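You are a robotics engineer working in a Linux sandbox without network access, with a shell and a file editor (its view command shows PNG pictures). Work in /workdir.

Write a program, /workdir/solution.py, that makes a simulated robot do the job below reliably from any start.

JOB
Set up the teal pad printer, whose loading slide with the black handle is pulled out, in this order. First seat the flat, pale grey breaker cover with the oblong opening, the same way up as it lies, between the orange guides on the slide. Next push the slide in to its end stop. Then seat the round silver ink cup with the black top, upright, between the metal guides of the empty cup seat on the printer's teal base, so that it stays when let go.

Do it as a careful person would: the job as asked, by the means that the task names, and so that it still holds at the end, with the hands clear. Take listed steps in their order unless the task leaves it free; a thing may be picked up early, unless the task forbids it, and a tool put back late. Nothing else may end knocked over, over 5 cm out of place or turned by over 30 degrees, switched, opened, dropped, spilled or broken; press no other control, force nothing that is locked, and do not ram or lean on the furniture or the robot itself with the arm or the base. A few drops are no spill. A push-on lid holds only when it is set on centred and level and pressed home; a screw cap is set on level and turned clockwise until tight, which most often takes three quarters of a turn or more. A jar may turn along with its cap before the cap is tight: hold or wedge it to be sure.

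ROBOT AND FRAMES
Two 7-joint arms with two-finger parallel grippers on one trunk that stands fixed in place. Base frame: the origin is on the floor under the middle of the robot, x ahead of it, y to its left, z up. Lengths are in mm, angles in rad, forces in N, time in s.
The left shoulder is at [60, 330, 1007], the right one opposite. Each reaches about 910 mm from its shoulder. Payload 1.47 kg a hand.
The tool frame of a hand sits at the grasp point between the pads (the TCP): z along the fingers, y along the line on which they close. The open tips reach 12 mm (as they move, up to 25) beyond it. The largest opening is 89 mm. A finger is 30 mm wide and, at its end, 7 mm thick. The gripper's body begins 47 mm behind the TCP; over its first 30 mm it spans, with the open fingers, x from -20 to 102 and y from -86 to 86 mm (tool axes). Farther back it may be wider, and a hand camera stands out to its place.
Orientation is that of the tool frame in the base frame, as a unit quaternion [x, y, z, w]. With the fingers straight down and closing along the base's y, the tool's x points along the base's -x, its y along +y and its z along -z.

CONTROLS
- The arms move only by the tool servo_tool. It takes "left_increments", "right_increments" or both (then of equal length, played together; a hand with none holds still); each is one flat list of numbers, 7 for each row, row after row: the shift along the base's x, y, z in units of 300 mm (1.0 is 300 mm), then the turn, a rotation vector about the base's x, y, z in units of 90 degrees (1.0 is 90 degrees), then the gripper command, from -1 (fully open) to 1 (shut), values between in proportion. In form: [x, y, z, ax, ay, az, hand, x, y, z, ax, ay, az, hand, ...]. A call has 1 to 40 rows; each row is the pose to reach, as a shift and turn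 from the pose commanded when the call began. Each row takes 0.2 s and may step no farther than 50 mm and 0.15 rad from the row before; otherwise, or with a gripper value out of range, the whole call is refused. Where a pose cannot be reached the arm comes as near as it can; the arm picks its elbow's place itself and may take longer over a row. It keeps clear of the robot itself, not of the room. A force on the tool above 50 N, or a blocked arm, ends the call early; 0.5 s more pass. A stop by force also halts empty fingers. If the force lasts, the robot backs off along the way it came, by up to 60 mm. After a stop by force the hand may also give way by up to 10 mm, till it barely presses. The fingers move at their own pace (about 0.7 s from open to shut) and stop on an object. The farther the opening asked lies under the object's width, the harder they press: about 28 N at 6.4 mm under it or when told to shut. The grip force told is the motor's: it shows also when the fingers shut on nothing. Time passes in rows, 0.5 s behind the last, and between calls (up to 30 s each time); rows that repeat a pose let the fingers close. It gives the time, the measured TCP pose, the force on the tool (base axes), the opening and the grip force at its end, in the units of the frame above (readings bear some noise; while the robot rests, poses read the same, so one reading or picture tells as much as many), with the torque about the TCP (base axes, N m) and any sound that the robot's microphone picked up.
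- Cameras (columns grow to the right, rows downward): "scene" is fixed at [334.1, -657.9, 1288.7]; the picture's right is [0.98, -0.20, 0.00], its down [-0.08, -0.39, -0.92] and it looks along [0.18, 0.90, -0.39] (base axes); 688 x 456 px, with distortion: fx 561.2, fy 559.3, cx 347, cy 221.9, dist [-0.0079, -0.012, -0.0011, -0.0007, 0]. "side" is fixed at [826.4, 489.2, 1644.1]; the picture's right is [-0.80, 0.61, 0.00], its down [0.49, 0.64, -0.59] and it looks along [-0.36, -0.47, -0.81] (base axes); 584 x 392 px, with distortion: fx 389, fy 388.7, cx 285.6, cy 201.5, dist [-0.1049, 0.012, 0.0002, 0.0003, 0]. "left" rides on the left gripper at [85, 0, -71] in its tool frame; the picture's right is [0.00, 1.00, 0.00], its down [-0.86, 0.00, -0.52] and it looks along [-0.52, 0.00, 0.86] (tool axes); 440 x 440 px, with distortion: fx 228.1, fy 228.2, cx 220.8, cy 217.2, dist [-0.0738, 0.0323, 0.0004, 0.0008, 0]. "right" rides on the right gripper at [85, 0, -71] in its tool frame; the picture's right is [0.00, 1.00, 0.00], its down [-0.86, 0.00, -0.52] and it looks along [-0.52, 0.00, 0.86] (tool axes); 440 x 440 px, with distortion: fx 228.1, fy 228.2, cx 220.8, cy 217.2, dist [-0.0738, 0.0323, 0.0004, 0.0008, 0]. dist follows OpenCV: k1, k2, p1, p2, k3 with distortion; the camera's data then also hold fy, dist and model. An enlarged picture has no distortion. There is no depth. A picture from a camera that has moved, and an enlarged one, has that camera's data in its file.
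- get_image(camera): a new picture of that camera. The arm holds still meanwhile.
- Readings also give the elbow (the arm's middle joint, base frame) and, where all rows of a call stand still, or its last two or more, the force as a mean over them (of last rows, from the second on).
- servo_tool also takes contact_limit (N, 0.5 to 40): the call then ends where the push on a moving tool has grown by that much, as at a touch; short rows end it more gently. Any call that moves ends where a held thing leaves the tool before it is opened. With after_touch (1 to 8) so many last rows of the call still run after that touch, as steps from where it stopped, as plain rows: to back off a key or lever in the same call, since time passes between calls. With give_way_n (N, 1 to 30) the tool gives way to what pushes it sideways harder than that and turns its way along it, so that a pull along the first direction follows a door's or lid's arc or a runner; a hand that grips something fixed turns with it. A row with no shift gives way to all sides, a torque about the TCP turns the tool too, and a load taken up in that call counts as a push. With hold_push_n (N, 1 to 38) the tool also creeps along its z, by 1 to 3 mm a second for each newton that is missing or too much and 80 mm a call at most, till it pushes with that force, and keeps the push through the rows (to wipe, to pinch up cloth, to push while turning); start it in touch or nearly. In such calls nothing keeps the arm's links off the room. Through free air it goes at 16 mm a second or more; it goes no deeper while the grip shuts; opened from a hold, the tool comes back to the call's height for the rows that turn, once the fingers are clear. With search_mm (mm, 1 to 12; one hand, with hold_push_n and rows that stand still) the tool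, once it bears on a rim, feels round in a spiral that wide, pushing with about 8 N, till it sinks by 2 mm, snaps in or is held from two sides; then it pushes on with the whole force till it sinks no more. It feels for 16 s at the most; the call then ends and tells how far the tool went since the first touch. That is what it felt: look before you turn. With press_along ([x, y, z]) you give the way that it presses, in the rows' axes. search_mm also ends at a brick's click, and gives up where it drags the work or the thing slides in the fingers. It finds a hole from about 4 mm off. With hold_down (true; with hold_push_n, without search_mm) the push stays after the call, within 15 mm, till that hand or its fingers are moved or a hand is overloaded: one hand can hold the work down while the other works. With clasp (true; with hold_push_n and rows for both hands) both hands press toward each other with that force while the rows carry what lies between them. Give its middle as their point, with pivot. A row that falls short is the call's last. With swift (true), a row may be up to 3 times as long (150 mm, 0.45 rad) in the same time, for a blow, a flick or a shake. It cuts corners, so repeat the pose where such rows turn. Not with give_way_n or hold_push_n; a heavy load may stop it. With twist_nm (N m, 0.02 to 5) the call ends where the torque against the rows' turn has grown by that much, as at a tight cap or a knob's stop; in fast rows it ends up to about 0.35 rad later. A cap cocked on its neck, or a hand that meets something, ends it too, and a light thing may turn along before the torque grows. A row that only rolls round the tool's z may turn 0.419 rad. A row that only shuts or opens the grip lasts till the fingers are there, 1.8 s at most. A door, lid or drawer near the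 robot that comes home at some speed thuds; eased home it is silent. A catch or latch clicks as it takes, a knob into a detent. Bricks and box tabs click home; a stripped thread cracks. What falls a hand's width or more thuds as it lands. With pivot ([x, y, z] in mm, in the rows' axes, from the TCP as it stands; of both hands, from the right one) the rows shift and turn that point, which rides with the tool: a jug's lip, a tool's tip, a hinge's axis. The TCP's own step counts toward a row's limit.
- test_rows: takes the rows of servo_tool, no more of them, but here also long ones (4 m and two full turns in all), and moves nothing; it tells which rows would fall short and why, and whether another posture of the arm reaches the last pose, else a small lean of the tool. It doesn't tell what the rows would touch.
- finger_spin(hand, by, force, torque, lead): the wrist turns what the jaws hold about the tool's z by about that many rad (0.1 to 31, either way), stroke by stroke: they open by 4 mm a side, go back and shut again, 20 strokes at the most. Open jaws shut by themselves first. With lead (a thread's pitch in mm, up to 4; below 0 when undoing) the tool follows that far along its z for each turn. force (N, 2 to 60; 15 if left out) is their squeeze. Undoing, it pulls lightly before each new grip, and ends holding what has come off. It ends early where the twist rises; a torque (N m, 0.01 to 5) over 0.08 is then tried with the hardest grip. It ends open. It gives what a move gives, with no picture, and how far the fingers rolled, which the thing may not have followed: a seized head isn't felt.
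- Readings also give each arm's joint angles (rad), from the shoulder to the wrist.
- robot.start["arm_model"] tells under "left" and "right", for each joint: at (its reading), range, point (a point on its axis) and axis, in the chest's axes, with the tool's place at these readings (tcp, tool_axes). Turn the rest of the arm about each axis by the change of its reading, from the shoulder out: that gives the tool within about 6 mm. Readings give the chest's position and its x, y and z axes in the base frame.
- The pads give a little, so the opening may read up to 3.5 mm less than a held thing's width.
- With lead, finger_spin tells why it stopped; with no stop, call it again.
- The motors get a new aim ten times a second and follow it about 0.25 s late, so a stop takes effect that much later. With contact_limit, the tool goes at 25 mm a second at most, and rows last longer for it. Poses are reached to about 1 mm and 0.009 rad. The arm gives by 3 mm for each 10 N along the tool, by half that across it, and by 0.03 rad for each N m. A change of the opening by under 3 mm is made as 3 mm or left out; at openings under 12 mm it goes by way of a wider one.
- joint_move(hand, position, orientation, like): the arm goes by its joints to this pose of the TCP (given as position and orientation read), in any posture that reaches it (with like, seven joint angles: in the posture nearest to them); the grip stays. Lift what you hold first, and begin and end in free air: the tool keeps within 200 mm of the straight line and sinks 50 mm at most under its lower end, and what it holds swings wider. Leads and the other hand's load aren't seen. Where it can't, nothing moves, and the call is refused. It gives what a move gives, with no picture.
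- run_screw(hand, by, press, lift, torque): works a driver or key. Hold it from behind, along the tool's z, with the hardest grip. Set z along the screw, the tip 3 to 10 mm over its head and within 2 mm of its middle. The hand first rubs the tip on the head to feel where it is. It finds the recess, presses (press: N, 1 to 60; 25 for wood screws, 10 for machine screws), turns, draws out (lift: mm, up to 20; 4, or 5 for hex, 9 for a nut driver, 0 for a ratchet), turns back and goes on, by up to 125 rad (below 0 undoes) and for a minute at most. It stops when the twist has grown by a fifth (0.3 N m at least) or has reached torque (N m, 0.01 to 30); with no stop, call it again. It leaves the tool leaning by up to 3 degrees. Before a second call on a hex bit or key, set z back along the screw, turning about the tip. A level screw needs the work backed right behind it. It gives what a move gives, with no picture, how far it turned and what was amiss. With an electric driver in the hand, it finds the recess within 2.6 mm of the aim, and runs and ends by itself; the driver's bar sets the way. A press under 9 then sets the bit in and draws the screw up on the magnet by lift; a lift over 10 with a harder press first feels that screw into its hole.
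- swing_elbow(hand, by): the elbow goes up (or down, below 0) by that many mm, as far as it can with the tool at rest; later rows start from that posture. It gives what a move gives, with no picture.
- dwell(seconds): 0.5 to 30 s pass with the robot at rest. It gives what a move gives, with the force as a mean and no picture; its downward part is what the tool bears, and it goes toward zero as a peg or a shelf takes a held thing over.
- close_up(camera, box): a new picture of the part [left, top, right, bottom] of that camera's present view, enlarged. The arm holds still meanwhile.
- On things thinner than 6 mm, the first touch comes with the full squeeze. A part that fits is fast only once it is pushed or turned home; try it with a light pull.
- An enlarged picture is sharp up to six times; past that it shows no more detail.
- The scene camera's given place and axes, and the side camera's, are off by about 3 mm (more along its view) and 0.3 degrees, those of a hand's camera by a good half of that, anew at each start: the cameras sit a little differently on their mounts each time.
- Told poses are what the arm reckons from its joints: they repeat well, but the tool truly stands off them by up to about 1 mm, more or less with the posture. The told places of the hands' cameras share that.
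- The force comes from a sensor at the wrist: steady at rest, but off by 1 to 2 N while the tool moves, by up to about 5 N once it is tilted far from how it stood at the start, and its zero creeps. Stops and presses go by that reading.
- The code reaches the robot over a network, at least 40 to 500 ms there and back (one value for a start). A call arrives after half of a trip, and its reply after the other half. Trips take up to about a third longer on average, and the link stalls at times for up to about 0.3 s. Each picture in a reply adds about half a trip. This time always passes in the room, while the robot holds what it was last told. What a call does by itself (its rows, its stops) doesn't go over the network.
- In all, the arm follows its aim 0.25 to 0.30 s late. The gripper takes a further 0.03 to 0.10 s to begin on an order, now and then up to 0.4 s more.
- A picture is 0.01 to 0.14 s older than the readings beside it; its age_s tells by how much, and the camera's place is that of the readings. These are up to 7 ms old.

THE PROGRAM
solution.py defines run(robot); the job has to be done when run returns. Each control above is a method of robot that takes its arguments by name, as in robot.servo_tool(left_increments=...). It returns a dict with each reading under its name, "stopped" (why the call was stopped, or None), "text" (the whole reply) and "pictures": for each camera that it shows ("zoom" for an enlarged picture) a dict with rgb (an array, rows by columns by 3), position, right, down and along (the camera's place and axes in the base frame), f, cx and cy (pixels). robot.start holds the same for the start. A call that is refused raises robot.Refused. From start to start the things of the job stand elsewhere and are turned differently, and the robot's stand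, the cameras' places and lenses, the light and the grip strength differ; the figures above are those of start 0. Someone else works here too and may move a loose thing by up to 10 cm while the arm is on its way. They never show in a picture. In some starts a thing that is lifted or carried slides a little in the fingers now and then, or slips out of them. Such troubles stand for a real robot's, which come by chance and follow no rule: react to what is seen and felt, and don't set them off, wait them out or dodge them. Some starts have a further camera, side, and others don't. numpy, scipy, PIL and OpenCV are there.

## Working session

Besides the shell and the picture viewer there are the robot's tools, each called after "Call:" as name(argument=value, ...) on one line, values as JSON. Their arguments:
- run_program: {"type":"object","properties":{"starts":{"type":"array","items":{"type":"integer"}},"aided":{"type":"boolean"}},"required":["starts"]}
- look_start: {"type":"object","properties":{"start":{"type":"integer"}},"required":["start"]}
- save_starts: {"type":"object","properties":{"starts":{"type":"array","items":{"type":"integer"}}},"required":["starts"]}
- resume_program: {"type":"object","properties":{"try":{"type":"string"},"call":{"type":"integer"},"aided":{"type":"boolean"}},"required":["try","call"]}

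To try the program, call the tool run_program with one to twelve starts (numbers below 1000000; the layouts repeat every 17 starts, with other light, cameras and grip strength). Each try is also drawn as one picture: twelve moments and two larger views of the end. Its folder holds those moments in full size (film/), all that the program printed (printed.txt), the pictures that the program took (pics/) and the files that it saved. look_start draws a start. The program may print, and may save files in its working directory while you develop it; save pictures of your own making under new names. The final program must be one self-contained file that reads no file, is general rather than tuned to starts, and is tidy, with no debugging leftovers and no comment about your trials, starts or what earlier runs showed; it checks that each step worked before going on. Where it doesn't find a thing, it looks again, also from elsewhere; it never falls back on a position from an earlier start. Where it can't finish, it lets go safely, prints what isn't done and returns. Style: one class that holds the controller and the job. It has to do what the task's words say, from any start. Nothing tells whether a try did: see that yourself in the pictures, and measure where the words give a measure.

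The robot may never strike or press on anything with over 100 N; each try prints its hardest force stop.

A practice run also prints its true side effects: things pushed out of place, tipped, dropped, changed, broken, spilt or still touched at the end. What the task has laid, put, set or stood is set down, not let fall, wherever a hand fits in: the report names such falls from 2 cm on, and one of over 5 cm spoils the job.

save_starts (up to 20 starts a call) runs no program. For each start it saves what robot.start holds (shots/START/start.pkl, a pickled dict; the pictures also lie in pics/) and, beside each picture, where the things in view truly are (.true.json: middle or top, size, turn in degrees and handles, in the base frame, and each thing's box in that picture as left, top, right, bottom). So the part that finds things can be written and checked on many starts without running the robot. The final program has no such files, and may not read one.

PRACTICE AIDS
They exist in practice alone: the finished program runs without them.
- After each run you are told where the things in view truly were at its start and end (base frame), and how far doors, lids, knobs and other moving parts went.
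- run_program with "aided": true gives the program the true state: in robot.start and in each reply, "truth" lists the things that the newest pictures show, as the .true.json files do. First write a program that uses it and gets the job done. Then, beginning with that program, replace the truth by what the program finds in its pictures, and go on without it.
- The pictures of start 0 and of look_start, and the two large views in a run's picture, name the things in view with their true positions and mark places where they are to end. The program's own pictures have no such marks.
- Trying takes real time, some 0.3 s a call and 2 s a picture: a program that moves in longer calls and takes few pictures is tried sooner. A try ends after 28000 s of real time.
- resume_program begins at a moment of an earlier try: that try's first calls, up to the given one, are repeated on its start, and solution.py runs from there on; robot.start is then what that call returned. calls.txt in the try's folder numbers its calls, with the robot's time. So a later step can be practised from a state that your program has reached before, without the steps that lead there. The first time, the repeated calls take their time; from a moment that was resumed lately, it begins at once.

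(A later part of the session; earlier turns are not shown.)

View /workdir/v/a.png

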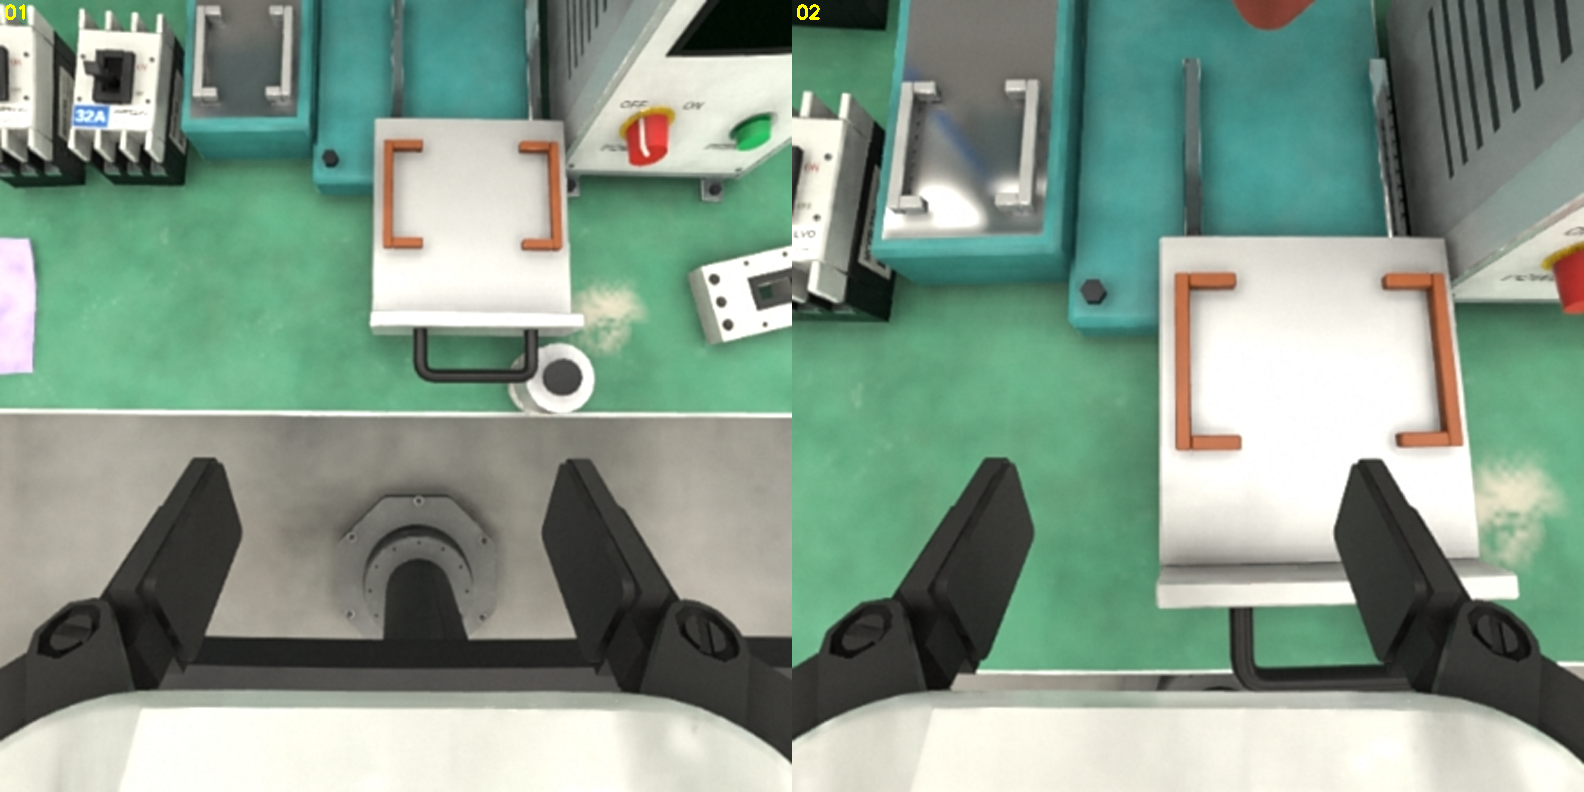

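View /workdir/v/b.png

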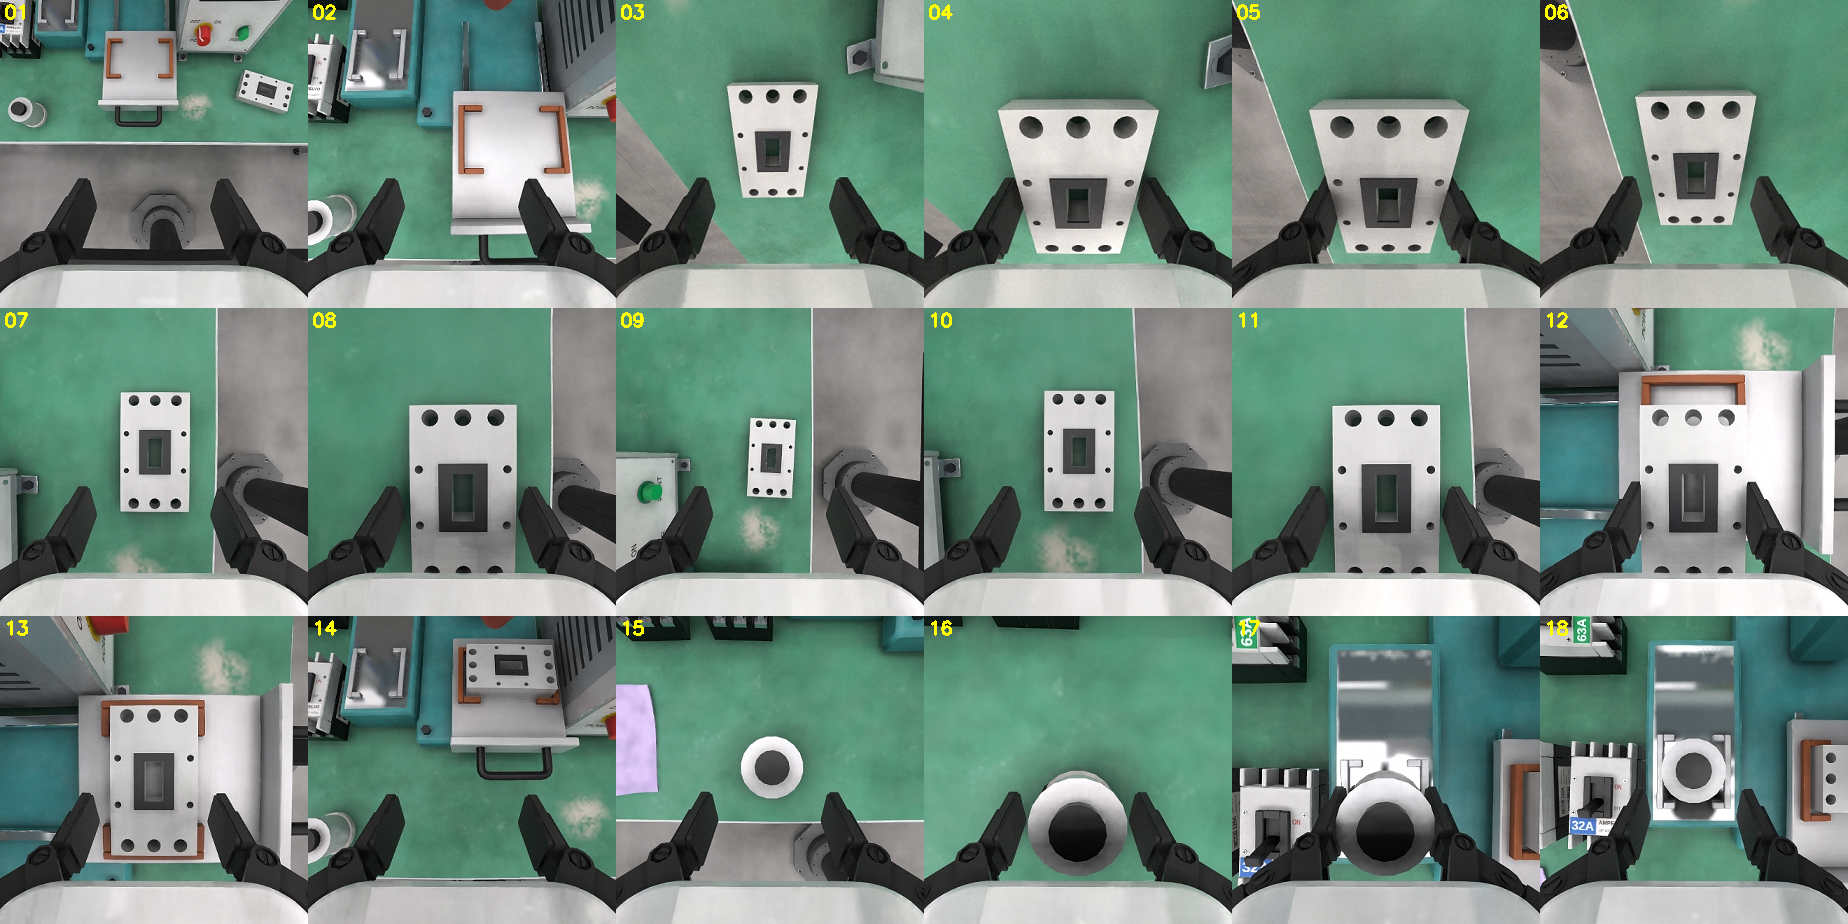

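```bash
cd /workdir && cat build.sh && wc -l src/* && cat src/a_geometry.py src/b_shapes.py src/c_vision.py
```

```text
#!/bin/bash
cd /workdir; cat src/[a-d]_*.py > solution.py
for x in "$@"; do cat src/z_$x.py >> solution.py; done
python3 -c "import solution" && wc -l solution.py
  123 src/a_geometry.py
  115 src/b_shapes.py
  155 src/c_vision.py
  505 src/d_job.py
   40 src/z_dev.py
  938 total
"""Set up the pad printer: seat the cover, push the slide in, seat the ink cup.

Lengths are in mm and angles in degrees.  A pose is a 4 x 4 matrix.  The printer's
frame lies midway between the orange guides of the pulled-out slide, on the slide's
top, with x pointing into the printer.  A loose thing's frame lies in the middle of
its underside.
"""
from itertools import product
from operator import itemgetter

import cv2
import numpy as np
from numpy.linalg import inv, norm
from scipy.ndimage import map_coordinates, maximum_filter
from scipy.sparse.csgraph import dijkstra
from scipy.spatial.transform import Rotation


# ---------------------------------------------------------------- geometry

def frame(x=0.0, y=0.0, z=0.0, yaw=0.0):
    c, s = np.cos(np.radians(yaw)), np.sin(np.radians(yaw))
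    return np.array([[c, -s, 0, x], [s, c, 0, y], [0, 0, 1, z], [0, 0, 0, 1]], float)


def rigid(position, rotation):
    pose = frame(*position)
    pose[:3, :3] = rotation.as_matrix()
    return pose


def hand_frame(x, y, z, facing, tilt):
    """A tool pose whose camera side heads to `facing`, its fingers tilted that way."""
    return rigid((x, y, z), Rotation.from_euler("ZYX", [facing, -tilt, 180], degrees=True))


def apply(pose, points):
    return np.asarray(points, float) @ np.swapaxes(pose[..., :3, :3], -1, -2) + (
        pose[..., None, :3, 3] if pose.ndim > 2 else pose[:3, 3])


def turn_between(a, b):
    """The rotation vector (rad, base axes) that turns pose a into pose b."""
    return Rotation.from_matrix(b[:3, :3] @ a[:3, :3].T).as_rotvec()


def distance(a, b):
    return norm(a[:3, 3] - b[:3, 3])


def lean(pose):
    return np.degrees(np.arccos(np.clip(pose[2, 2], -1, 1)))


def yaw_of(pose):
    return np.degrees(np.arctan2(pose[1, 0], pose[0, 0]))


def facing_of(tool):
    return np.degrees(np.arctan2(tool[..., 0, 1], -tool[..., 1, 1]))


def level(pose):
    return frame(*pose[:3, 3], yaw_of(pose))


def wrap(angle):
    return (angle + 180) % 360 - 180


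def rectangle(x0, x1, y0, y1):
    return np.array([(x0, y0), (x1, y0), (x1, y1), (x0, y1)], float)


def disc(radius, x=0.0, y=0.0):
    sides = max(8, int(radius * 1.5))
    angles = np.arange(sides) * 2 * np.pi / sides
    return radius / np.cos(np.pi / sides) * np.c_[np.cos(angles), np.sin(angles)] + (x, y)


def bracket(half_x, half_y, gap, wall, side):
    """A C-shaped guide round one end of a nest, open towards the nest's middle."""
    half = [(half_x, half_y), (half_x, gap), (half_x + wall, gap), (half_x + wall, half_y + wall)]
    return side * np.array(half + [(-x, y) for x, y in half[::-1]], float)


def capsule(a, b, radius):
    """A chain of balls (x, y, z, radius) from a to b."""
    count = 1 + int(np.ceil(norm(np.subtract(b, a)) / max(radius, 7)))
    return np.linspace([*a, radius], [*b, radius], count)


def moved_balls(pose, balls):
    return np.c_[apply(pose, balls[:, :3]), balls[:, 3]]


def placed(pose, boxes):
    """Boxes (x0, x1, y0, y1, z0, z1) at a pose, each as (base-to-box pose, half size)."""
    spans = np.reshape(boxes, (-1, 3, 2))
    return [(inv(pose @ frame(*span.mean(1))), (span[:, 1] - span[:, 0]) / 2) for span in spans]


def rising_over(pose, boxes):
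    """The boxes that are in the way at this pose, leaving out what a thing rests on there."""
    return [(to_box, half) for to_box, half in boxes if inv(to_box)[2, 3] + half[2] > pose[2, 3] + 4]


def gaps(poses, balls, boxes):
    """The least gap between the balls and each box, for each pose of the balls."""
    centres = apply(poses, balls[:, :3])
    least = []
    for to_box, half in boxes:
        outside = np.abs(apply(to_box, centres)) - half
        gap = norm(np.maximum(outside, 0), axis=-1) + np.minimum(outside.max(-1), 0)
        least.append((gap - balls[:, 3]).min(-1))
    return np.stack(least, -1)


def crowding(room):
    """The cost of having only these gaps to the boxes."""
    return (150 * np.exp(-np.maximum(room, -25) / 6)).sum(-1)


# ---------------------------------------------------------------- the robot

HANDS = ("left", "right")
SHOULDERS = {"left": np.array([60, 330, 1007]), "right": np.array([60, -330, 1007])}
OPEN = 89
PARKED = {"left": hand_frame(380, 360, 1130, 0, 25), "right": hand_frame(380, -360, 1130, 0, 25)}
LOOKOUTS = (("left", hand_frame(420, 60, 1110, 0, 35)), ("right", PARKED["right"]), ("left", PARKED["left"]),
            ("right", hand_frame(470, -170, 1080, 30, 30)), ("left", hand_frame(470, 260, 1080, -30, 30)))
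# The linkage swings, so the fingertips and the knuckles move with the opening.
OPENINGS = (0, 30, 40, 60, 75, 89)
TIP_REACH = (24.4, 24.4, 23.8, 21.3, 17.6, 12.3)
KNUCKLE_Y = (53, 66, 70, 78, 83, 87)
KNUCKLE_Z = (-37, -45, -48, -55, -61, -67)


def tip_reach(opening):
    return np.interp(opening, OPENINGS, TIP_REACH)


def hand_balls(opening):
    """The hand as balls in the tool frame."""
    tip, jaw = tip_reach(opening), opening / 2
    knuckle = (0, np.interp(opening, OPENINGS, KNUCKLE_Y) - 11, np.interp(opening, OPENINGS, KNUCKLE_Z))
    half = np.vstack(
        [capsule((x, jaw + 3.5, tip - 3.5), (x, jaw + 3.5, tip - 36), 3.7) for x in (-12, 0, 12)]
        + [capsule((0, jaw + 5, tip - 15), (0, jaw + 5, tip - 42), 8.5),
           capsule((0, jaw + 5, tip - 42), knuckle, 11),
           capsule(knuckle, (0, 40, -100), 12),
           capsule((0, 0, -70), (0, 30, -70), 25),
           capsule((0, 18, -95), (0, 18, -150), 38)])
    return np.vstack([half, half * (1, -1, 1, 1),
                      capsule((-42, 0, -92), (-42, 0, -106), 19),
                      capsule((86, 0, -73), (86, 0, -73), 24),
                      capsule((80, 0, -85), (37, 0, -125), 14),
                      capsule((0, 0, -170), (0, 0, -270), 50)])


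# ---------------------------------------------------------------- the printer and its parts

BENCH = -56
STROKE = 130
SEAT_AT = (140, 206, -6)
HANDLE_FRONT, HANDLE_HEIGHT = -164, 12
PRINTER_BOXES = (
    (50, 290, -275, -95, -56, 212),     # control box with its lamps
    (18, 50, -158, -122, 10, 48),       # power switch
    (32, 50, -242, -214, 15, 43),       # print button
    (30, 50, -275, -95, -56, -44),      # feet
    (85, 400, -15, 85, 190, 430),       # head
    (90, 170, -4, 76, 119, 130),        # pad holder
    (102, 158, 8, 64, 80, 190),         # printing pad and its rod
    (30, 400, -85, 152, -56, -22),      # base
    (70, 305, 148, 264, -56, -6))       # block under the cup seat
SLIDE_BOXES = (
    (-108, 73, -83, 83, -12, 0),        # plate
    (-120, -108, -87, 87, -13, 24),     # front plate
    (-164, -120, -51, 51, 6, 18))       # handle
GUIDE_BOXES = ((-48.5, 48.5, 42, 76, 0, 8), (-48.5, 48.5, -76, -42, 0, 8))
# Room that the hands stay out of: the bench itself, and its back, where other work lies.
KEEP_OUT = ((-200, 500, -900, 900, -200, -66), (40, 500, 287, 900, -56, 35))

# Free places on the bench, beside the slide, where a thing can wait for a better grip.
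WAITING_PLACES = [frame(-110, side * y, BENCH) for side in (-1, 1) for y in (190, 240, 300)]

# A shape is a list of upright prisms: (outline, bottom, top, channel, sign).  The bottom
# edge is looked for where the wall shows, else the top edge.  The sign tells whether the
# prism is higher or lower in that channel than what is round it (0: either).
PALE, WARM = 0, 1
GUIDES = [(bracket(40.8, 68.3, 42.7, 7.4, side), 1.3, 7.8, WARM, 1) for side in (1, -1)]
SEAT = [(rectangle(-60.2, 160.2, -50.2, 50.2), 0.3, 0.3, WARM, 1)] + [
    (bracket(36.2, 36.2, 22.3, 7.8, side), 7.5, 7.5, PALE, 0) for side in (1, -1)]


def cover_grip(across, along, height, tilt, opening, width, cost):
    """A grip across the cover, given by where the fingertips' lowest corner ends up."""
    tips = hand_frame(across, along, height + 15 * abs(np.sin(np.radians(tilt))), 90, tilt)
    return dict(pose=tips @ frame(z=-tip_reach(width)), opening=opening, width=width, cost=cost)


COVER = dict(
    name="breaker cover",
    shape=([(rectangle(-37.5, 37.5, -65, 65), 0, 20, PALE, 1),
            (rectangle(-17, 17, -24, 24), 20, 21.5, PALE, -1)]
           + [(disc(5.75, x, y), 20, 20, PALE, -1) for x in (-23, 0, 23) for y in (-56, 56)]
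           + [(disc(2.75, x, y), 20, 20, PALE, -1) for x in (-31, 31) for y in (-20, 20)]),
    yaws=range(0, 180, 10),
    spins=(0, 180),
    slabs=[(0, (-37.5, 37.5, -65, 65, 0, 20))],
    balls=np.vstack([capsule((x, -56, 10), (x, 56, 10), 10) for x in (-28.5, 0, 28.5)]),
    grips=([cover_grip(0, along, 3.5, tilt, OPEN, 75, abs(along) / 3 + tilt ** 2 / 25)
            for along in (0, -16, 16, -34, 34, -52, 52) for tilt in (0, 15, 30, -15)]
           # Where no finger fits beside the cover, one goes into its opening.
           + [cover_grip(across, 6, 12, 22, 40, 29.5, 300) for across in (-23, 23)]),
    nest=GUIDES,
    sight=30,
    retreat=28)

CUP = dict(
    name="ink cup",
    shape=[(disc(30), 48, 48, PALE, 1), (disc(33), 0, np.nan, PALE, 1), (disc(15.8), 48, 56, PALE, -1)],
    yaws=(0,),
    spins=range(0, 360, 15),
    slabs=[(yaw, (-29, 29, -15, 15, 0, 52)) for yaw in (0, 60, 120)],
    balls=np.vstack([np.c_[disc(25), np.full((37, 2), (z, 7))][::2] for z in (7, 24, 41)]),
    grips=[dict(pose=hand_frame(0, 0, 38, 0, tilt), opening=82, width=60, cost=abs(tilt - 30))
           for tilt in (30, 15, 45, 0)],
    nest=SEAT,
    sight=0,
    retreat=62)


def thing_boxes(thing, pose):
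    return [box for yaw, slab in thing["slabs"] for box in placed(pose @ frame(yaw=yaw), slab)]


# ---------------------------------------------------------------- vision

def channels(picture):
    red, green, blue = np.moveaxis(picture["rgb"].astype(np.float32), -1, 0)
    warm = red - (green + blue) / 2
    return np.stack([cv2.GaussianBlur(layer, (0, 0), 0.6) for layer in (red + warm / 2, warm)])


def project(view, points):
    """Pixel columns and rows of points; NaN where a point is not in the picture."""
    x, y, z = np.moveaxis((points - view["position"]) @ np.c_[view["right"], view["down"], view["along"]], -1, 0)
    z = np.where(z > 0.4 * np.hypot(x, y), z, np.nan)
    x, y = x / z, y / z
    k1, k2, p1, p2, k3 = view.get("dist", np.zeros(5))
    r2 = x * x + y * y
    radial = 1 + r2 * (k1 + r2 * (k2 + r2 * k3))
    column = view["cx"] - 0.5 + view["f"] * (x * radial + 2 * p1 * x * y + p2 * (r2 + 2 * x * x))
    row = view["cy"] - 0.5 + view.get("fy", view["f"]) * (y * radial + 2 * p2 * x * y + p1 * (r2 + 2 * y * y))
    rows, columns = view["rgb"].shape[:2]
    inside = (column > 2) & (column < columns - 3) & (row > 2) & (row < rows - 3)
    return np.where(inside[..., None], np.stack([column, row], -1), np.nan)


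def hidden(view, points, boxes):
    """Which points the hands or the boxes hide from the camera."""
    eye = view["position"]
    rays = points - eye
    length = norm(rays, axis=1, keepdims=True)
    centres, radii = view["balls"][:, :3] - eye, view["balls"][:, 3]
    along = rays / length @ centres.T
    passing = (centres ** 2).sum(1) - along ** 2
    blocked = ((passing < (radii + 1) ** 2) & (along > 2 * radii) & (along < length)).any(1)
    for to_box, half in boxes:
        origin = apply(to_box, eye)
        local = rays @ to_box[:3, :3].T + 1e-9
        ends = np.stack([(-half - origin) / local, (half - origin) / local])
        enter, leave = ends.min(0).max(1), ends.max(0).min(1)
        blocked |= (enter < leave) & (enter > 0) & (enter < 1 - 8 / length[:, 0])
    return blocked


def edge_samples(shape):
    """Rows of x, y, outward normal, bottom, top, channel and sign."""
    rows = []
    for outline, *rest in shape:
        for a, b in zip(outline, np.roll(outline, -1, 0)):
            count = max(1, int(norm(b - a) / 4))
            dx, dy = (b - a) / norm(b - a)
            rows += [[*(a + (b - a) * (k + 0.5) / count), dy, -dx, *rest] for k in range(count)]
    return np.array(rows)


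def match_edges(view, samples, pose, span, boxes):
    """Look across each visible edge sample, `span` mm each way, for the picture's edge.

    Gives the samples' numbers, their misses (mm), how the misses change with the pose
    (shift and turn in its own axes), a pixel's size (mm), and whether an edge was there.
    """
    outward = np.c_[samples[:, 2:4], np.zeros(len(samples))]
    eye = apply(inv(pose), view["position"])
    wall_shows = ((eye[:2] - samples[:, :2]) * outward[:, :2]).sum(1) > 0
    local = np.c_[samples[:, :2], np.where(wall_shows, samples[:, 4], samples[:, 5])]
    points = apply(pose, local)
    pixels = project(view, points)
    flow = np.stack([(project(view, points + 0.1 * axis) - pixels) / 0.1 for axis in pose[:3, :3].T], -1)
    seen = np.flatnonzero(np.isfinite(flow).all((1, 2)) & ~hidden(view, points, boxes))
    samples, outward, local, pixels, flow = (a[seen] for a in (samples, outward, local, pixels, flow))

    tangent = np.einsum("nij,nj->ni", flow, np.cross((0, 0, 1), outward))
    across = tangent[:, ::-1] * (1, -1) / norm(tangent, axis=1, keepdims=True)
    gain = np.einsum("ni,nij->nj", across, flow)
    across *= np.sign((gain * outward).sum(1))[:, None]
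    gain = np.einsum("ni,nij->nj", across, flow)
    pixel = 1 / norm(gain, axis=1)
    ticks = np.linspace(-1, 1, 33)
    offsets = ticks * (span / pixel + 1.5)[:, None]

    def sample(shift):
        at = pixels[:, None] + (offsets + shift)[..., None] * across[:, None]
        layer = np.broadcast_to(samples[:, 6:7], offsets.shape)
        return map_coordinates(view["layers"], [layer, at[..., 1], at[..., 0]], order=1, mode="nearest")

    step = sample(-1) - sample(1)
    step = np.where(samples[:, 7:8] == 0, np.abs(step), step * samples[:, 7:8])
    peak = (step[:, 1:-1] >= step[:, :-2]) & (step[:, 1:-1] > step[:, 2:])
    best = 1 + np.argmax(peak * step[:, 1:-1] * (1 - 0.5 * ticks[1:-1] ** 2), axis=1)
    each = np.arange(len(seen))
    before, top, after = (step[each, best + k] for k in (-1, 0, 1))
    fraction = np.clip((before - after) / np.minimum(2 * (before - 2 * top + after), -1e-6), -1, 1)
    miss = (offsets[each, best] + fraction * (offsets[:, 1] - offsets[:, 0])) * pixel
    unit = gain * pixel[:, None]
    return seen, miss, np.c_[unit, np.cross(local, unit)], pixel, peak[each, best - 1] & (top > 9)


def fit(view, shape, guess, slack, boxes=(), span=8, share=0.3):
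    """Fit a shape to the picture's edges, starting from a guess.

    `slack` is how far the guess may be off: mm along, and degrees about, its own axes.
    Gives the pose and a score: how much of the edges in view was found, of which there
    must be at least the given share.  The score is None where too little is in view.
    """
    samples = edge_samples(shape)
    stiffness = np.diag(1 / np.r_[slack[:3], np.radians(slack[3:])] ** 2)
    change, pose = np.zeros(6), guess
    for reach in (span, span, span / 2, span / 4, 1, 0.5):
        seen, miss, slope, pixel, found = match_edges(view, samples, pose, reach, boxes)
        if len(seen) < 0.6 * share * len(samples):
            return guess, None if pose is guess else 0.0
        noise = np.hypot(0.4 * pixel, 0.3)
        step = np.zeros(6)
        for width in (1, 0.5, 0.25, 0.25):
            weight = found / (1 + ((miss - slope @ step) / np.hypot(noise, width * reach)) ** 2) ** 2
            weight *= 0.25 / noise ** 2
            step = np.linalg.solve(slope.T @ (weight[:, None] * slope) + stiffness,
                                   slope.T @ (weight * miss) - stiffness @ change)
        change += step
        pose = guess @ rigid(change[:3], Rotation.from_rotvec(change[3:]))
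    good = found & (np.abs(miss - slope @ step) < 2 * noise)
    signs = samples[:, 7]
    return pose, np.mean([good[signs[seen] == sign].sum()
                          / max((signs[seen] == sign).sum(), share * (signs == sign).sum())
                          for sign in set(signs) - {0}])


def candidates(view, shape, heights, yaws, count):
    """Poses at which the picture, laid flat at the shape's top, is most like the shape."""
    cell, corner = 2.5, np.array([250, -700])
    x, y = np.meshgrid(np.arange(corner[0], 1000, cell), np.arange(corner[1], 700, cell))
    half = int(max(norm(outline, axis=1).max() for outline, *_ in shape) / cell) + 4
    stencils = []
    for yaw in yaws:
        paint = np.zeros((2 * half + 1,) * 2, np.float32)
        for outline, *_, sign in shape:
            corners = outline @ frame(yaw=yaw)[:2, :2].T / cell + half
            cv2.fillPoly(paint, [np.int32(np.round(corners * 16))], float(sign > 0), shift=4)
        mask = cv2.dilate(paint, np.ones((7, 7)))
        paint = cv2.GaussianBlur(paint, (0, 0), 1)
        paint = (paint - paint[mask > 0].mean()) * mask
        stencils.append((yaw, paint / norm(paint), mask / mask.sum(), mask.sum()))
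    found = []
    for height in heights:
        pixels = project(view, np.dstack([x, y, np.full_like(x, height + shape[0][2])]))
        pixels = np.nan_to_num(pixels, nan=-10).astype(np.float32)
        flat = cv2.GaussianBlur(cv2.remap(view["layers"][shape[0][3]], pixels, None, cv2.INTER_LINEAR), (0, 0), 0.8)
        likeness = []
        for _, paint, mask, area in stencils:
            spread = cv2.filter2D(flat ** 2, -1, mask) - cv2.filter2D(flat, -1, mask) ** 2
            likeness.append(cv2.filter2D(flat, -1, paint) / np.sqrt(area * (np.maximum(spread, 0) + 200)))
        best = np.max(likeness, 0)
        for row, column in np.argwhere((best == maximum_filter(best, 11)) & (best > 0.25)):
            yaw = yaws[np.argmax([layer[row, column] for layer in likeness])]
            found.append((best[row, column], frame(x[row, column], y[row, column], height, yaw)))
    return [pose for _, pose in sorted(found, key=lambda item: -item[0])[:count]]
```

```bash
cd /workdir && sed -n 1,330p src/d_job.py
```

```text
# ---------------------------------------------------------------- the job

first = itemgetter(0)

TRIES = 8
HOVER = 70          # how far behind a grip the hand looks at the thing
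LIFT = 12           # how high a thing is carried over the bench
RISE = 24           # how high over its nest a thing is lined up
SLACKEN = 10        # how far the fingers open to let go
REGRIP = 25         # the cost of setting a thing down on the way
TOO_AWKWARD = 250
SEEN = 0.62


class PrinterSetup:
    """Drives the two arms and does the job.  A step that goes wrong raises RuntimeError."""

    def __init__(self, robot):
        self.robot = robot
        self.troubles = (RuntimeError, robot.Refused)
        self.state = dict(robot.start)
        self.opening = {hand: OPEN for hand in HANDS}
        self.printer = None
        self.nests = {}     # by a thing's name: the pose in which it is to end
        self.where = {}     # by a thing's name: the pose in which it was last seen lying
        self.leans = {}     # by a thing's name: how far it was seen to lean
        self.held = None    # the hand, the thing, its width and its pose in the tool frame

    # ------------------------------------------------------------ steps

    def run(self):
        steps = [("find the printer", self.find_printer),
                 ("seat the breaker cover", lambda: self.seat(COVER)),
                 ("push the slide in", self.push_slide),
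                 ("seat the ink cup", lambda: self.seat(CUP))]
        while steps and self.attempt(*steps[0]):
            steps.pop(0)
        if self.held:
            self.attempt("put the load down", self.let_go)
        for hand in HANDS:
            self.attempt(f"take the {hand} hand away", lambda: self.travel(hand, PARKED[hand]))
        print("Not done: " + "; ".join(name for name, _ in steps) if steps else "The printer is set up.")

    def attempt(self, name, step):
        for _ in range(TRIES):
            try:
                step()
                return True
            except self.troubles as trouble:
                print(f"Trying to {name}: {trouble}")
        return False

    def find_printer(self):
        """Find the orange guides from afar, then measure them from close by."""
        self.printer = None
        for view in self.views_around():
            heights = [z for z in view["position"][2] - np.geomspace(200, 700, 18) if 650 < z < 1020]
            fits = [fit(view, GUIDES, guess, (20, 20, 30, 0.05, 0.05, 10), share=0.8)
                    for guess in candidates(view, GUIDES, heights, range(-40, 41, 10), 8)]
            pose, score = max(fits, key=lambda item: item[1] or 0, default=(None, 0))
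            if (score or 0) > SEEN:
                self.printer = self.nests[COVER["name"]] = pose
                self.survey(view)
                self.printer = self.measure_slide()
                self.nests[CUP["name"]] = self.printer @ frame(*SEAT_AT)
                return
        raise RuntimeError("the orange guides are nowhere to be seen")

    def seat(self, thing):
        """Bring a thing into its nest, by way of a waiting place where one grip won't do."""
        for _ in range(3):
            if not self.held:
                self.find(thing)
                self.pick(thing)
            if self.held:
                self.put_down()
            if self.is_seated(thing):
                return
        raise RuntimeError(f"the {thing['name']} is not in its place yet")

    def push_slide(self):
        """Push the slide by its handle till it stops, and see that it went all the way."""
        self.shove(HANDLE_FRONT, HANDLE_HEIGHT + 15, STROKE - self.slide_travel(), to_stop=True)
        self.measure_slide()
        if self.slide_travel() < STROKE - 4:
            raise RuntimeError(f"the slide is still {STROKE - self.slide_travel():.0f} mm out")

    def let_go(self):
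        """Set the load down at a waiting place, or failing that on what lies under it."""
        try:
            self.put_down(seating=False)
        except self.troubles:
            if self.held:
                hand = self.held["hand"]
                if self.move(hand, frame(z=-150) @ self.tool(hand), 3, limit=4):
                    raise
                self.release(hand)

    # ------------------------------------------------------------ handling

    def pick(self, thing):
        """Grip a thing and lift it, unless a close look shows it to be in its nest."""
        name, looked = thing["name"], False
        for _ in range(5):
            _, hand, grip, goal = self.best_grip(thing, self.where[name])
            hover = goal @ frame(z=-HOVER)
            if looked and self.is_at(hand, hover, 12):
                break
            self.make_room(hand)
            self.set_opening(hand, grip["opening"])
            self.travel(hand, hover)
            looked = self.examine(hand, thing)
            if looked and self.is_seated(thing):
                return
            self.find(thing)
        else:
            raise RuntimeError(f"the {name} is not where the hand looks for it")

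        self.set_opening(hand, grip["opening"])
        self.move(hand, hover, 10)
        lying = self.where[name]
        if not self.move(hand, goal, 4, limit=4) and not self.is_at(hand, goal, 4):
            self.back_away(hand, f"a finger touched something on its way round the {name}")
        if not self.examine(hand, thing) or distance(lying, self.where[name]) > 6:
            self.back_away(hand, f"the {name} is not between the fingers")
        pose = inv(self.tool(hand)) @ self.where[name]
        self.set_opening(hand, 0)
        width = self.state[f"{hand}_grip_width"]
        if abs(width - grip["width"]) > 5:
            self.set_opening(hand, grip["opening"])
            self.back_away(hand, f"the fingers closed to {width:.0f} mm on the {name}")
        self.held = dict(hand=hand, thing=thing, width=width, pose=pose)
        del self.where[name]
        if not self.move(hand, frame(z=LIFT) @ self.tool(hand), 4, limit=10):
            raise RuntimeError(f"the {name} caught on something")

    def put_down(self, seating=True):
        """Carry the held thing over its place, line it up by sight and lower it to a touch."""
        held, looked = self.held, False
        hand, thing = held["hand"], held["thing"]
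        for _ in range(5):
            target, in_nest = self.best_place(seating)
            goal = target @ inv(held["pose"])
            # The hand stands back a little, so that its camera sees the nest past the load.
            back = -thing["sight"] * frame(yaw=facing_of(goal))[:2, 0] * in_nest
            sight = frame(*back, RISE if in_nest else LIFT) @ goal
            if looked and self.is_at(hand, sight, 10):
                break
            self.travel(hand, sight)
            view = self.look(hand)
            self.measure_load(view)
            looked = not in_nest or self.measure_nest(view, thing)
        else:
            raise RuntimeError(f"the {thing['name']} can't be lined up")

        above = frame(z=RISE - 6 if in_nest else LIFT) @ goal
        self.move(hand, above, 6)
        touched = not self.move(hand, frame(z=-8) @ goal, 2.5, limit=4)
        height = self.tool(hand)[2, 3] - goal[2, 3]
        if not touched or height > (4.5 if in_nest else 9):
            self.move(hand, above, 6)
            raise RuntimeError(f"the {thing['name']} stopped {height:.0f} mm over its place")
        self.release(hand)
        if not self.examine(hand, thing):
            self.where.pop(thing["name"], None)

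    def release(self, hand):
        held, self.held = self.held, None
        self.where[held["thing"]["name"]] = self.tool(hand) @ held["pose"]
        self.set_opening(hand, held["width"] + SLACKEN)
        self.move(hand, self.tool(hand) @ frame(z=-held["thing"]["retreat"]), 6)

    def back_away(self, hand, reason):
        self.move(hand, self.tool(hand) @ frame(z=-HOVER), 10)
        raise RuntimeError(reason)

    def shove(self, face, height, stroke, to_stop=False):
        """Move the slide along its runners with the backs of the shut fingers."""
        slide, way = self.nests[COVER["name"]], np.sign(stroke)
        along = lambda length: frame(*slide[:3, 0] * length)
        touches = [(hand, slide @ hand_frame(face - way * 13, 0, height, facing, 0))
                   for hand in HANDS for facing in (90, -90)]
        hand, touch = min(touches, key=lambda option: self.strain(
            option[0], np.array([option[1], along(stroke) @ option[1]])).sum())
        self.make_room(hand)
        self.set_opening(hand, 0)
        self.travel(hand, frame(z=35) @ along(-way * 12) @ touch)
        if not self.move(hand, along(-way * 12) @ touch, 5, limit=5):
            self.back_away(hand, "the fingers touched something beside the slide's handle")
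        for limit in (8, 20, 32, 40):
            arrived = self.move(hand, along(stroke + 14 * to_stop) @ touch, 3, limit=limit)
            moved = (self.tool(hand) - touch)[:3, 3] @ slide[:3, 0]
            if arrived or "click" in str(self.state["heard"]):
                break
        moved = np.clip(moved, *sorted((0, stroke)))
        self.nests[COVER["name"]] = along(moved) @ slide
        if COVER["name"] in self.where and distance(self.where[COVER["name"]], slide) < 10:
            self.where[COVER["name"]] = along(moved) @ self.where[COVER["name"]]
        self.move(hand, along(-way * 12) @ self.tool(hand), 6)
        self.move(hand, frame(z=45) @ self.tool(hand), 15)

    # ------------------------------------------------------------ seeing

    def look(self, camera):
        view = dict(self.robot.get_image(camera=camera)["pictures"][camera])
        view["layers"] = channels(view)
        view["balls"] = np.vstack([moved_balls(self.tool(hand), hand_balls(self.state[f"{hand}_grip_width"]))
                                   for hand in HANDS])
        return view

    def views_around(self):
        """Pictures from one lookout after the other, and last from the fixed cameras."""
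        for hand, pose in LOOKOUTS:
            self.make_room(hand)
            self.set_opening(hand, OPEN)
            self.travel(hand, pose)
            yield self.look(hand)
        for camera in self.robot.start["pictures"]:
            if camera not in HANDS:
                yield self.look(camera)

    def find(self, thing):
        """See to it that the thing's place is known, looking from elsewhere as needed."""
        def views():
            yield from (self.look(hand) for hand in self.nearest_hands())
            yield from self.views_around()

        search = views()
        while thing["name"] not in self.where:
            view = next(search, None)
            if view is None:
                raise RuntimeError(f"the {thing['name']} is nowhere to be seen")
            self.survey(view)

    def nearest_hands(self):
        return sorted(HANDS, key=lambda hand: self.tool(hand)[2, 3])

    def examine(self, hand, thing):
        """Take a close look at a thing, and at its nest if it lies there.  True if it was seen."""
        view, name = self.look(hand), thing["name"]
        if name not in self.survey(view):
            return False
        if distance(self.where[name], self.nests[name]) < 40:
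            self.measure_nest(view, thing)
        return True

    def survey(self, view):
        """Bring the loose things' places up to date.  Gives the names of those seen."""
        seen = []
        for thing in (COVER, CUP):
            name, boxes = thing["name"], self.solids(without=thing)
            if self.held and self.held["thing"] is thing:
                continue
            slack = (20, 20, 5, 2, 2, 20 if thing is COVER else 0.01)
            pose, score = None, 0
            if name in self.where:
                pose, score = fit(view, thing["shape"], self.where[name], slack, boxes)
                if score is None or distance(pose, frame(*view["position"])) > 450 and score < SEEN:
                    continue
            if score < 0.8:
                heights = self.printer[2, 3] + np.array([BENCH, -20, 2])
                for guess in candidates(view, thing["shape"], heights, thing["yaws"], 8):
                    pose, score = max((pose, score), fit(view, thing["shape"], guess, slack, boxes, share=0.45),
                                      key=lambda item: item[1] or 0)
            if score > SEEN:
                self.where[name] = pose if lean(pose) > 10 else level(pose)
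                self.leans[name] = lean(pose)
                seen.append(name)
            else:
                self.where.pop(name, None)
        return seen

    def measure_slide(self):
        """Look at the guides from one and the same place in front of the printer."""
        self.make_room("left")
        self.set_opening("left", OPEN)
        self.travel("left", self.printer @ hand_frame(-70, 70, 110, 0, 40))
        view = self.look("left")
        if not self.measure_nest(view, COVER, span=12):
            raise RuntimeError("the orange guides don't show where they should")
        self.survey(view)
        return self.nests[COVER["name"]]

    def measure_nest(self, view, thing, span=6):
        pose, score = fit(view, thing["nest"], self.nests[thing["name"]], (8, 8, 5, 0.05, 0.05, 1),
                          self.solids(), span, share=0.25)
        if (score or 0) > 0.5:
            self.nests[thing["name"]] = pose
        return (score or 0) > 0.5

    def measure_load(self, view):
        """Measure how the held thing sits in the fingers; it may have slid or swung."""
        held = self.held
        thing, tool = held["thing"], self.tool(held["hand"])
        slack = (10, 10, 10, 5, 5, 5) if thing is COVER else (10, 10, 10, 2, 2, 0.01)
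        shifts = [(0, 0, 0)] + list(product((0, -12, 12), (0, 8), (0, -0.2, 0.2)))
        best = None, 0
        for x, z, swing in shifts:
            guess = tool @ rigid((x, 0, z), Rotation.from_rotvec((0, swing, 0))) @ held["pose"]
            best = max(best, fit(view, thing["shape"], guess, slack, span=6), key=lambda item: item[1] or 0)
            if best[1] > 0.8:
                break
        if best[1] < SEEN:
            raise RuntimeError(f"the {thing['name']} doesn't show in the hand")
        held["pose"] = inv(tool) @ best[0]

    def is_seated(self, thing):
        name = thing["name"]
        if name not in self.where:
            return False
        offset = inv(self.nests[name]) @ self.where[name]
        skew = min(abs(wrap(yaw_of(offset) - spin)) for spin in thing["spins"]) if thing is COVER else 0
        return np.abs(offset[:3, 3]).max() < 4.5 and skew < 4 and self.leans[name] < 3

    def slide_travel(self):
        return (inv(self.printer) @ self.nests[COVER["name"]])[0, 3]

    # ------------------------------------------------------------ planning

    def solids(self, without=None):
        """The printer and the loose things, held or lying, as boxes."""
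        boxes = placed(self.printer, PRINTER_BOXES) + placed(self.nests[COVER["name"]], SLIDE_BOXES)
        for thing in (COVER, CUP):
            if thing is not without and thing["name"] in self.where:
                boxes += thing_boxes(thing, self.where[thing["name"]])
            elif thing is not without and self.held and self.held["thing"] is thing:
                boxes += thing_boxes(thing, self.tool(self.held["hand"]) @ self.held["pose"])
        return boxes

    def obstacles(self, without=None):
```

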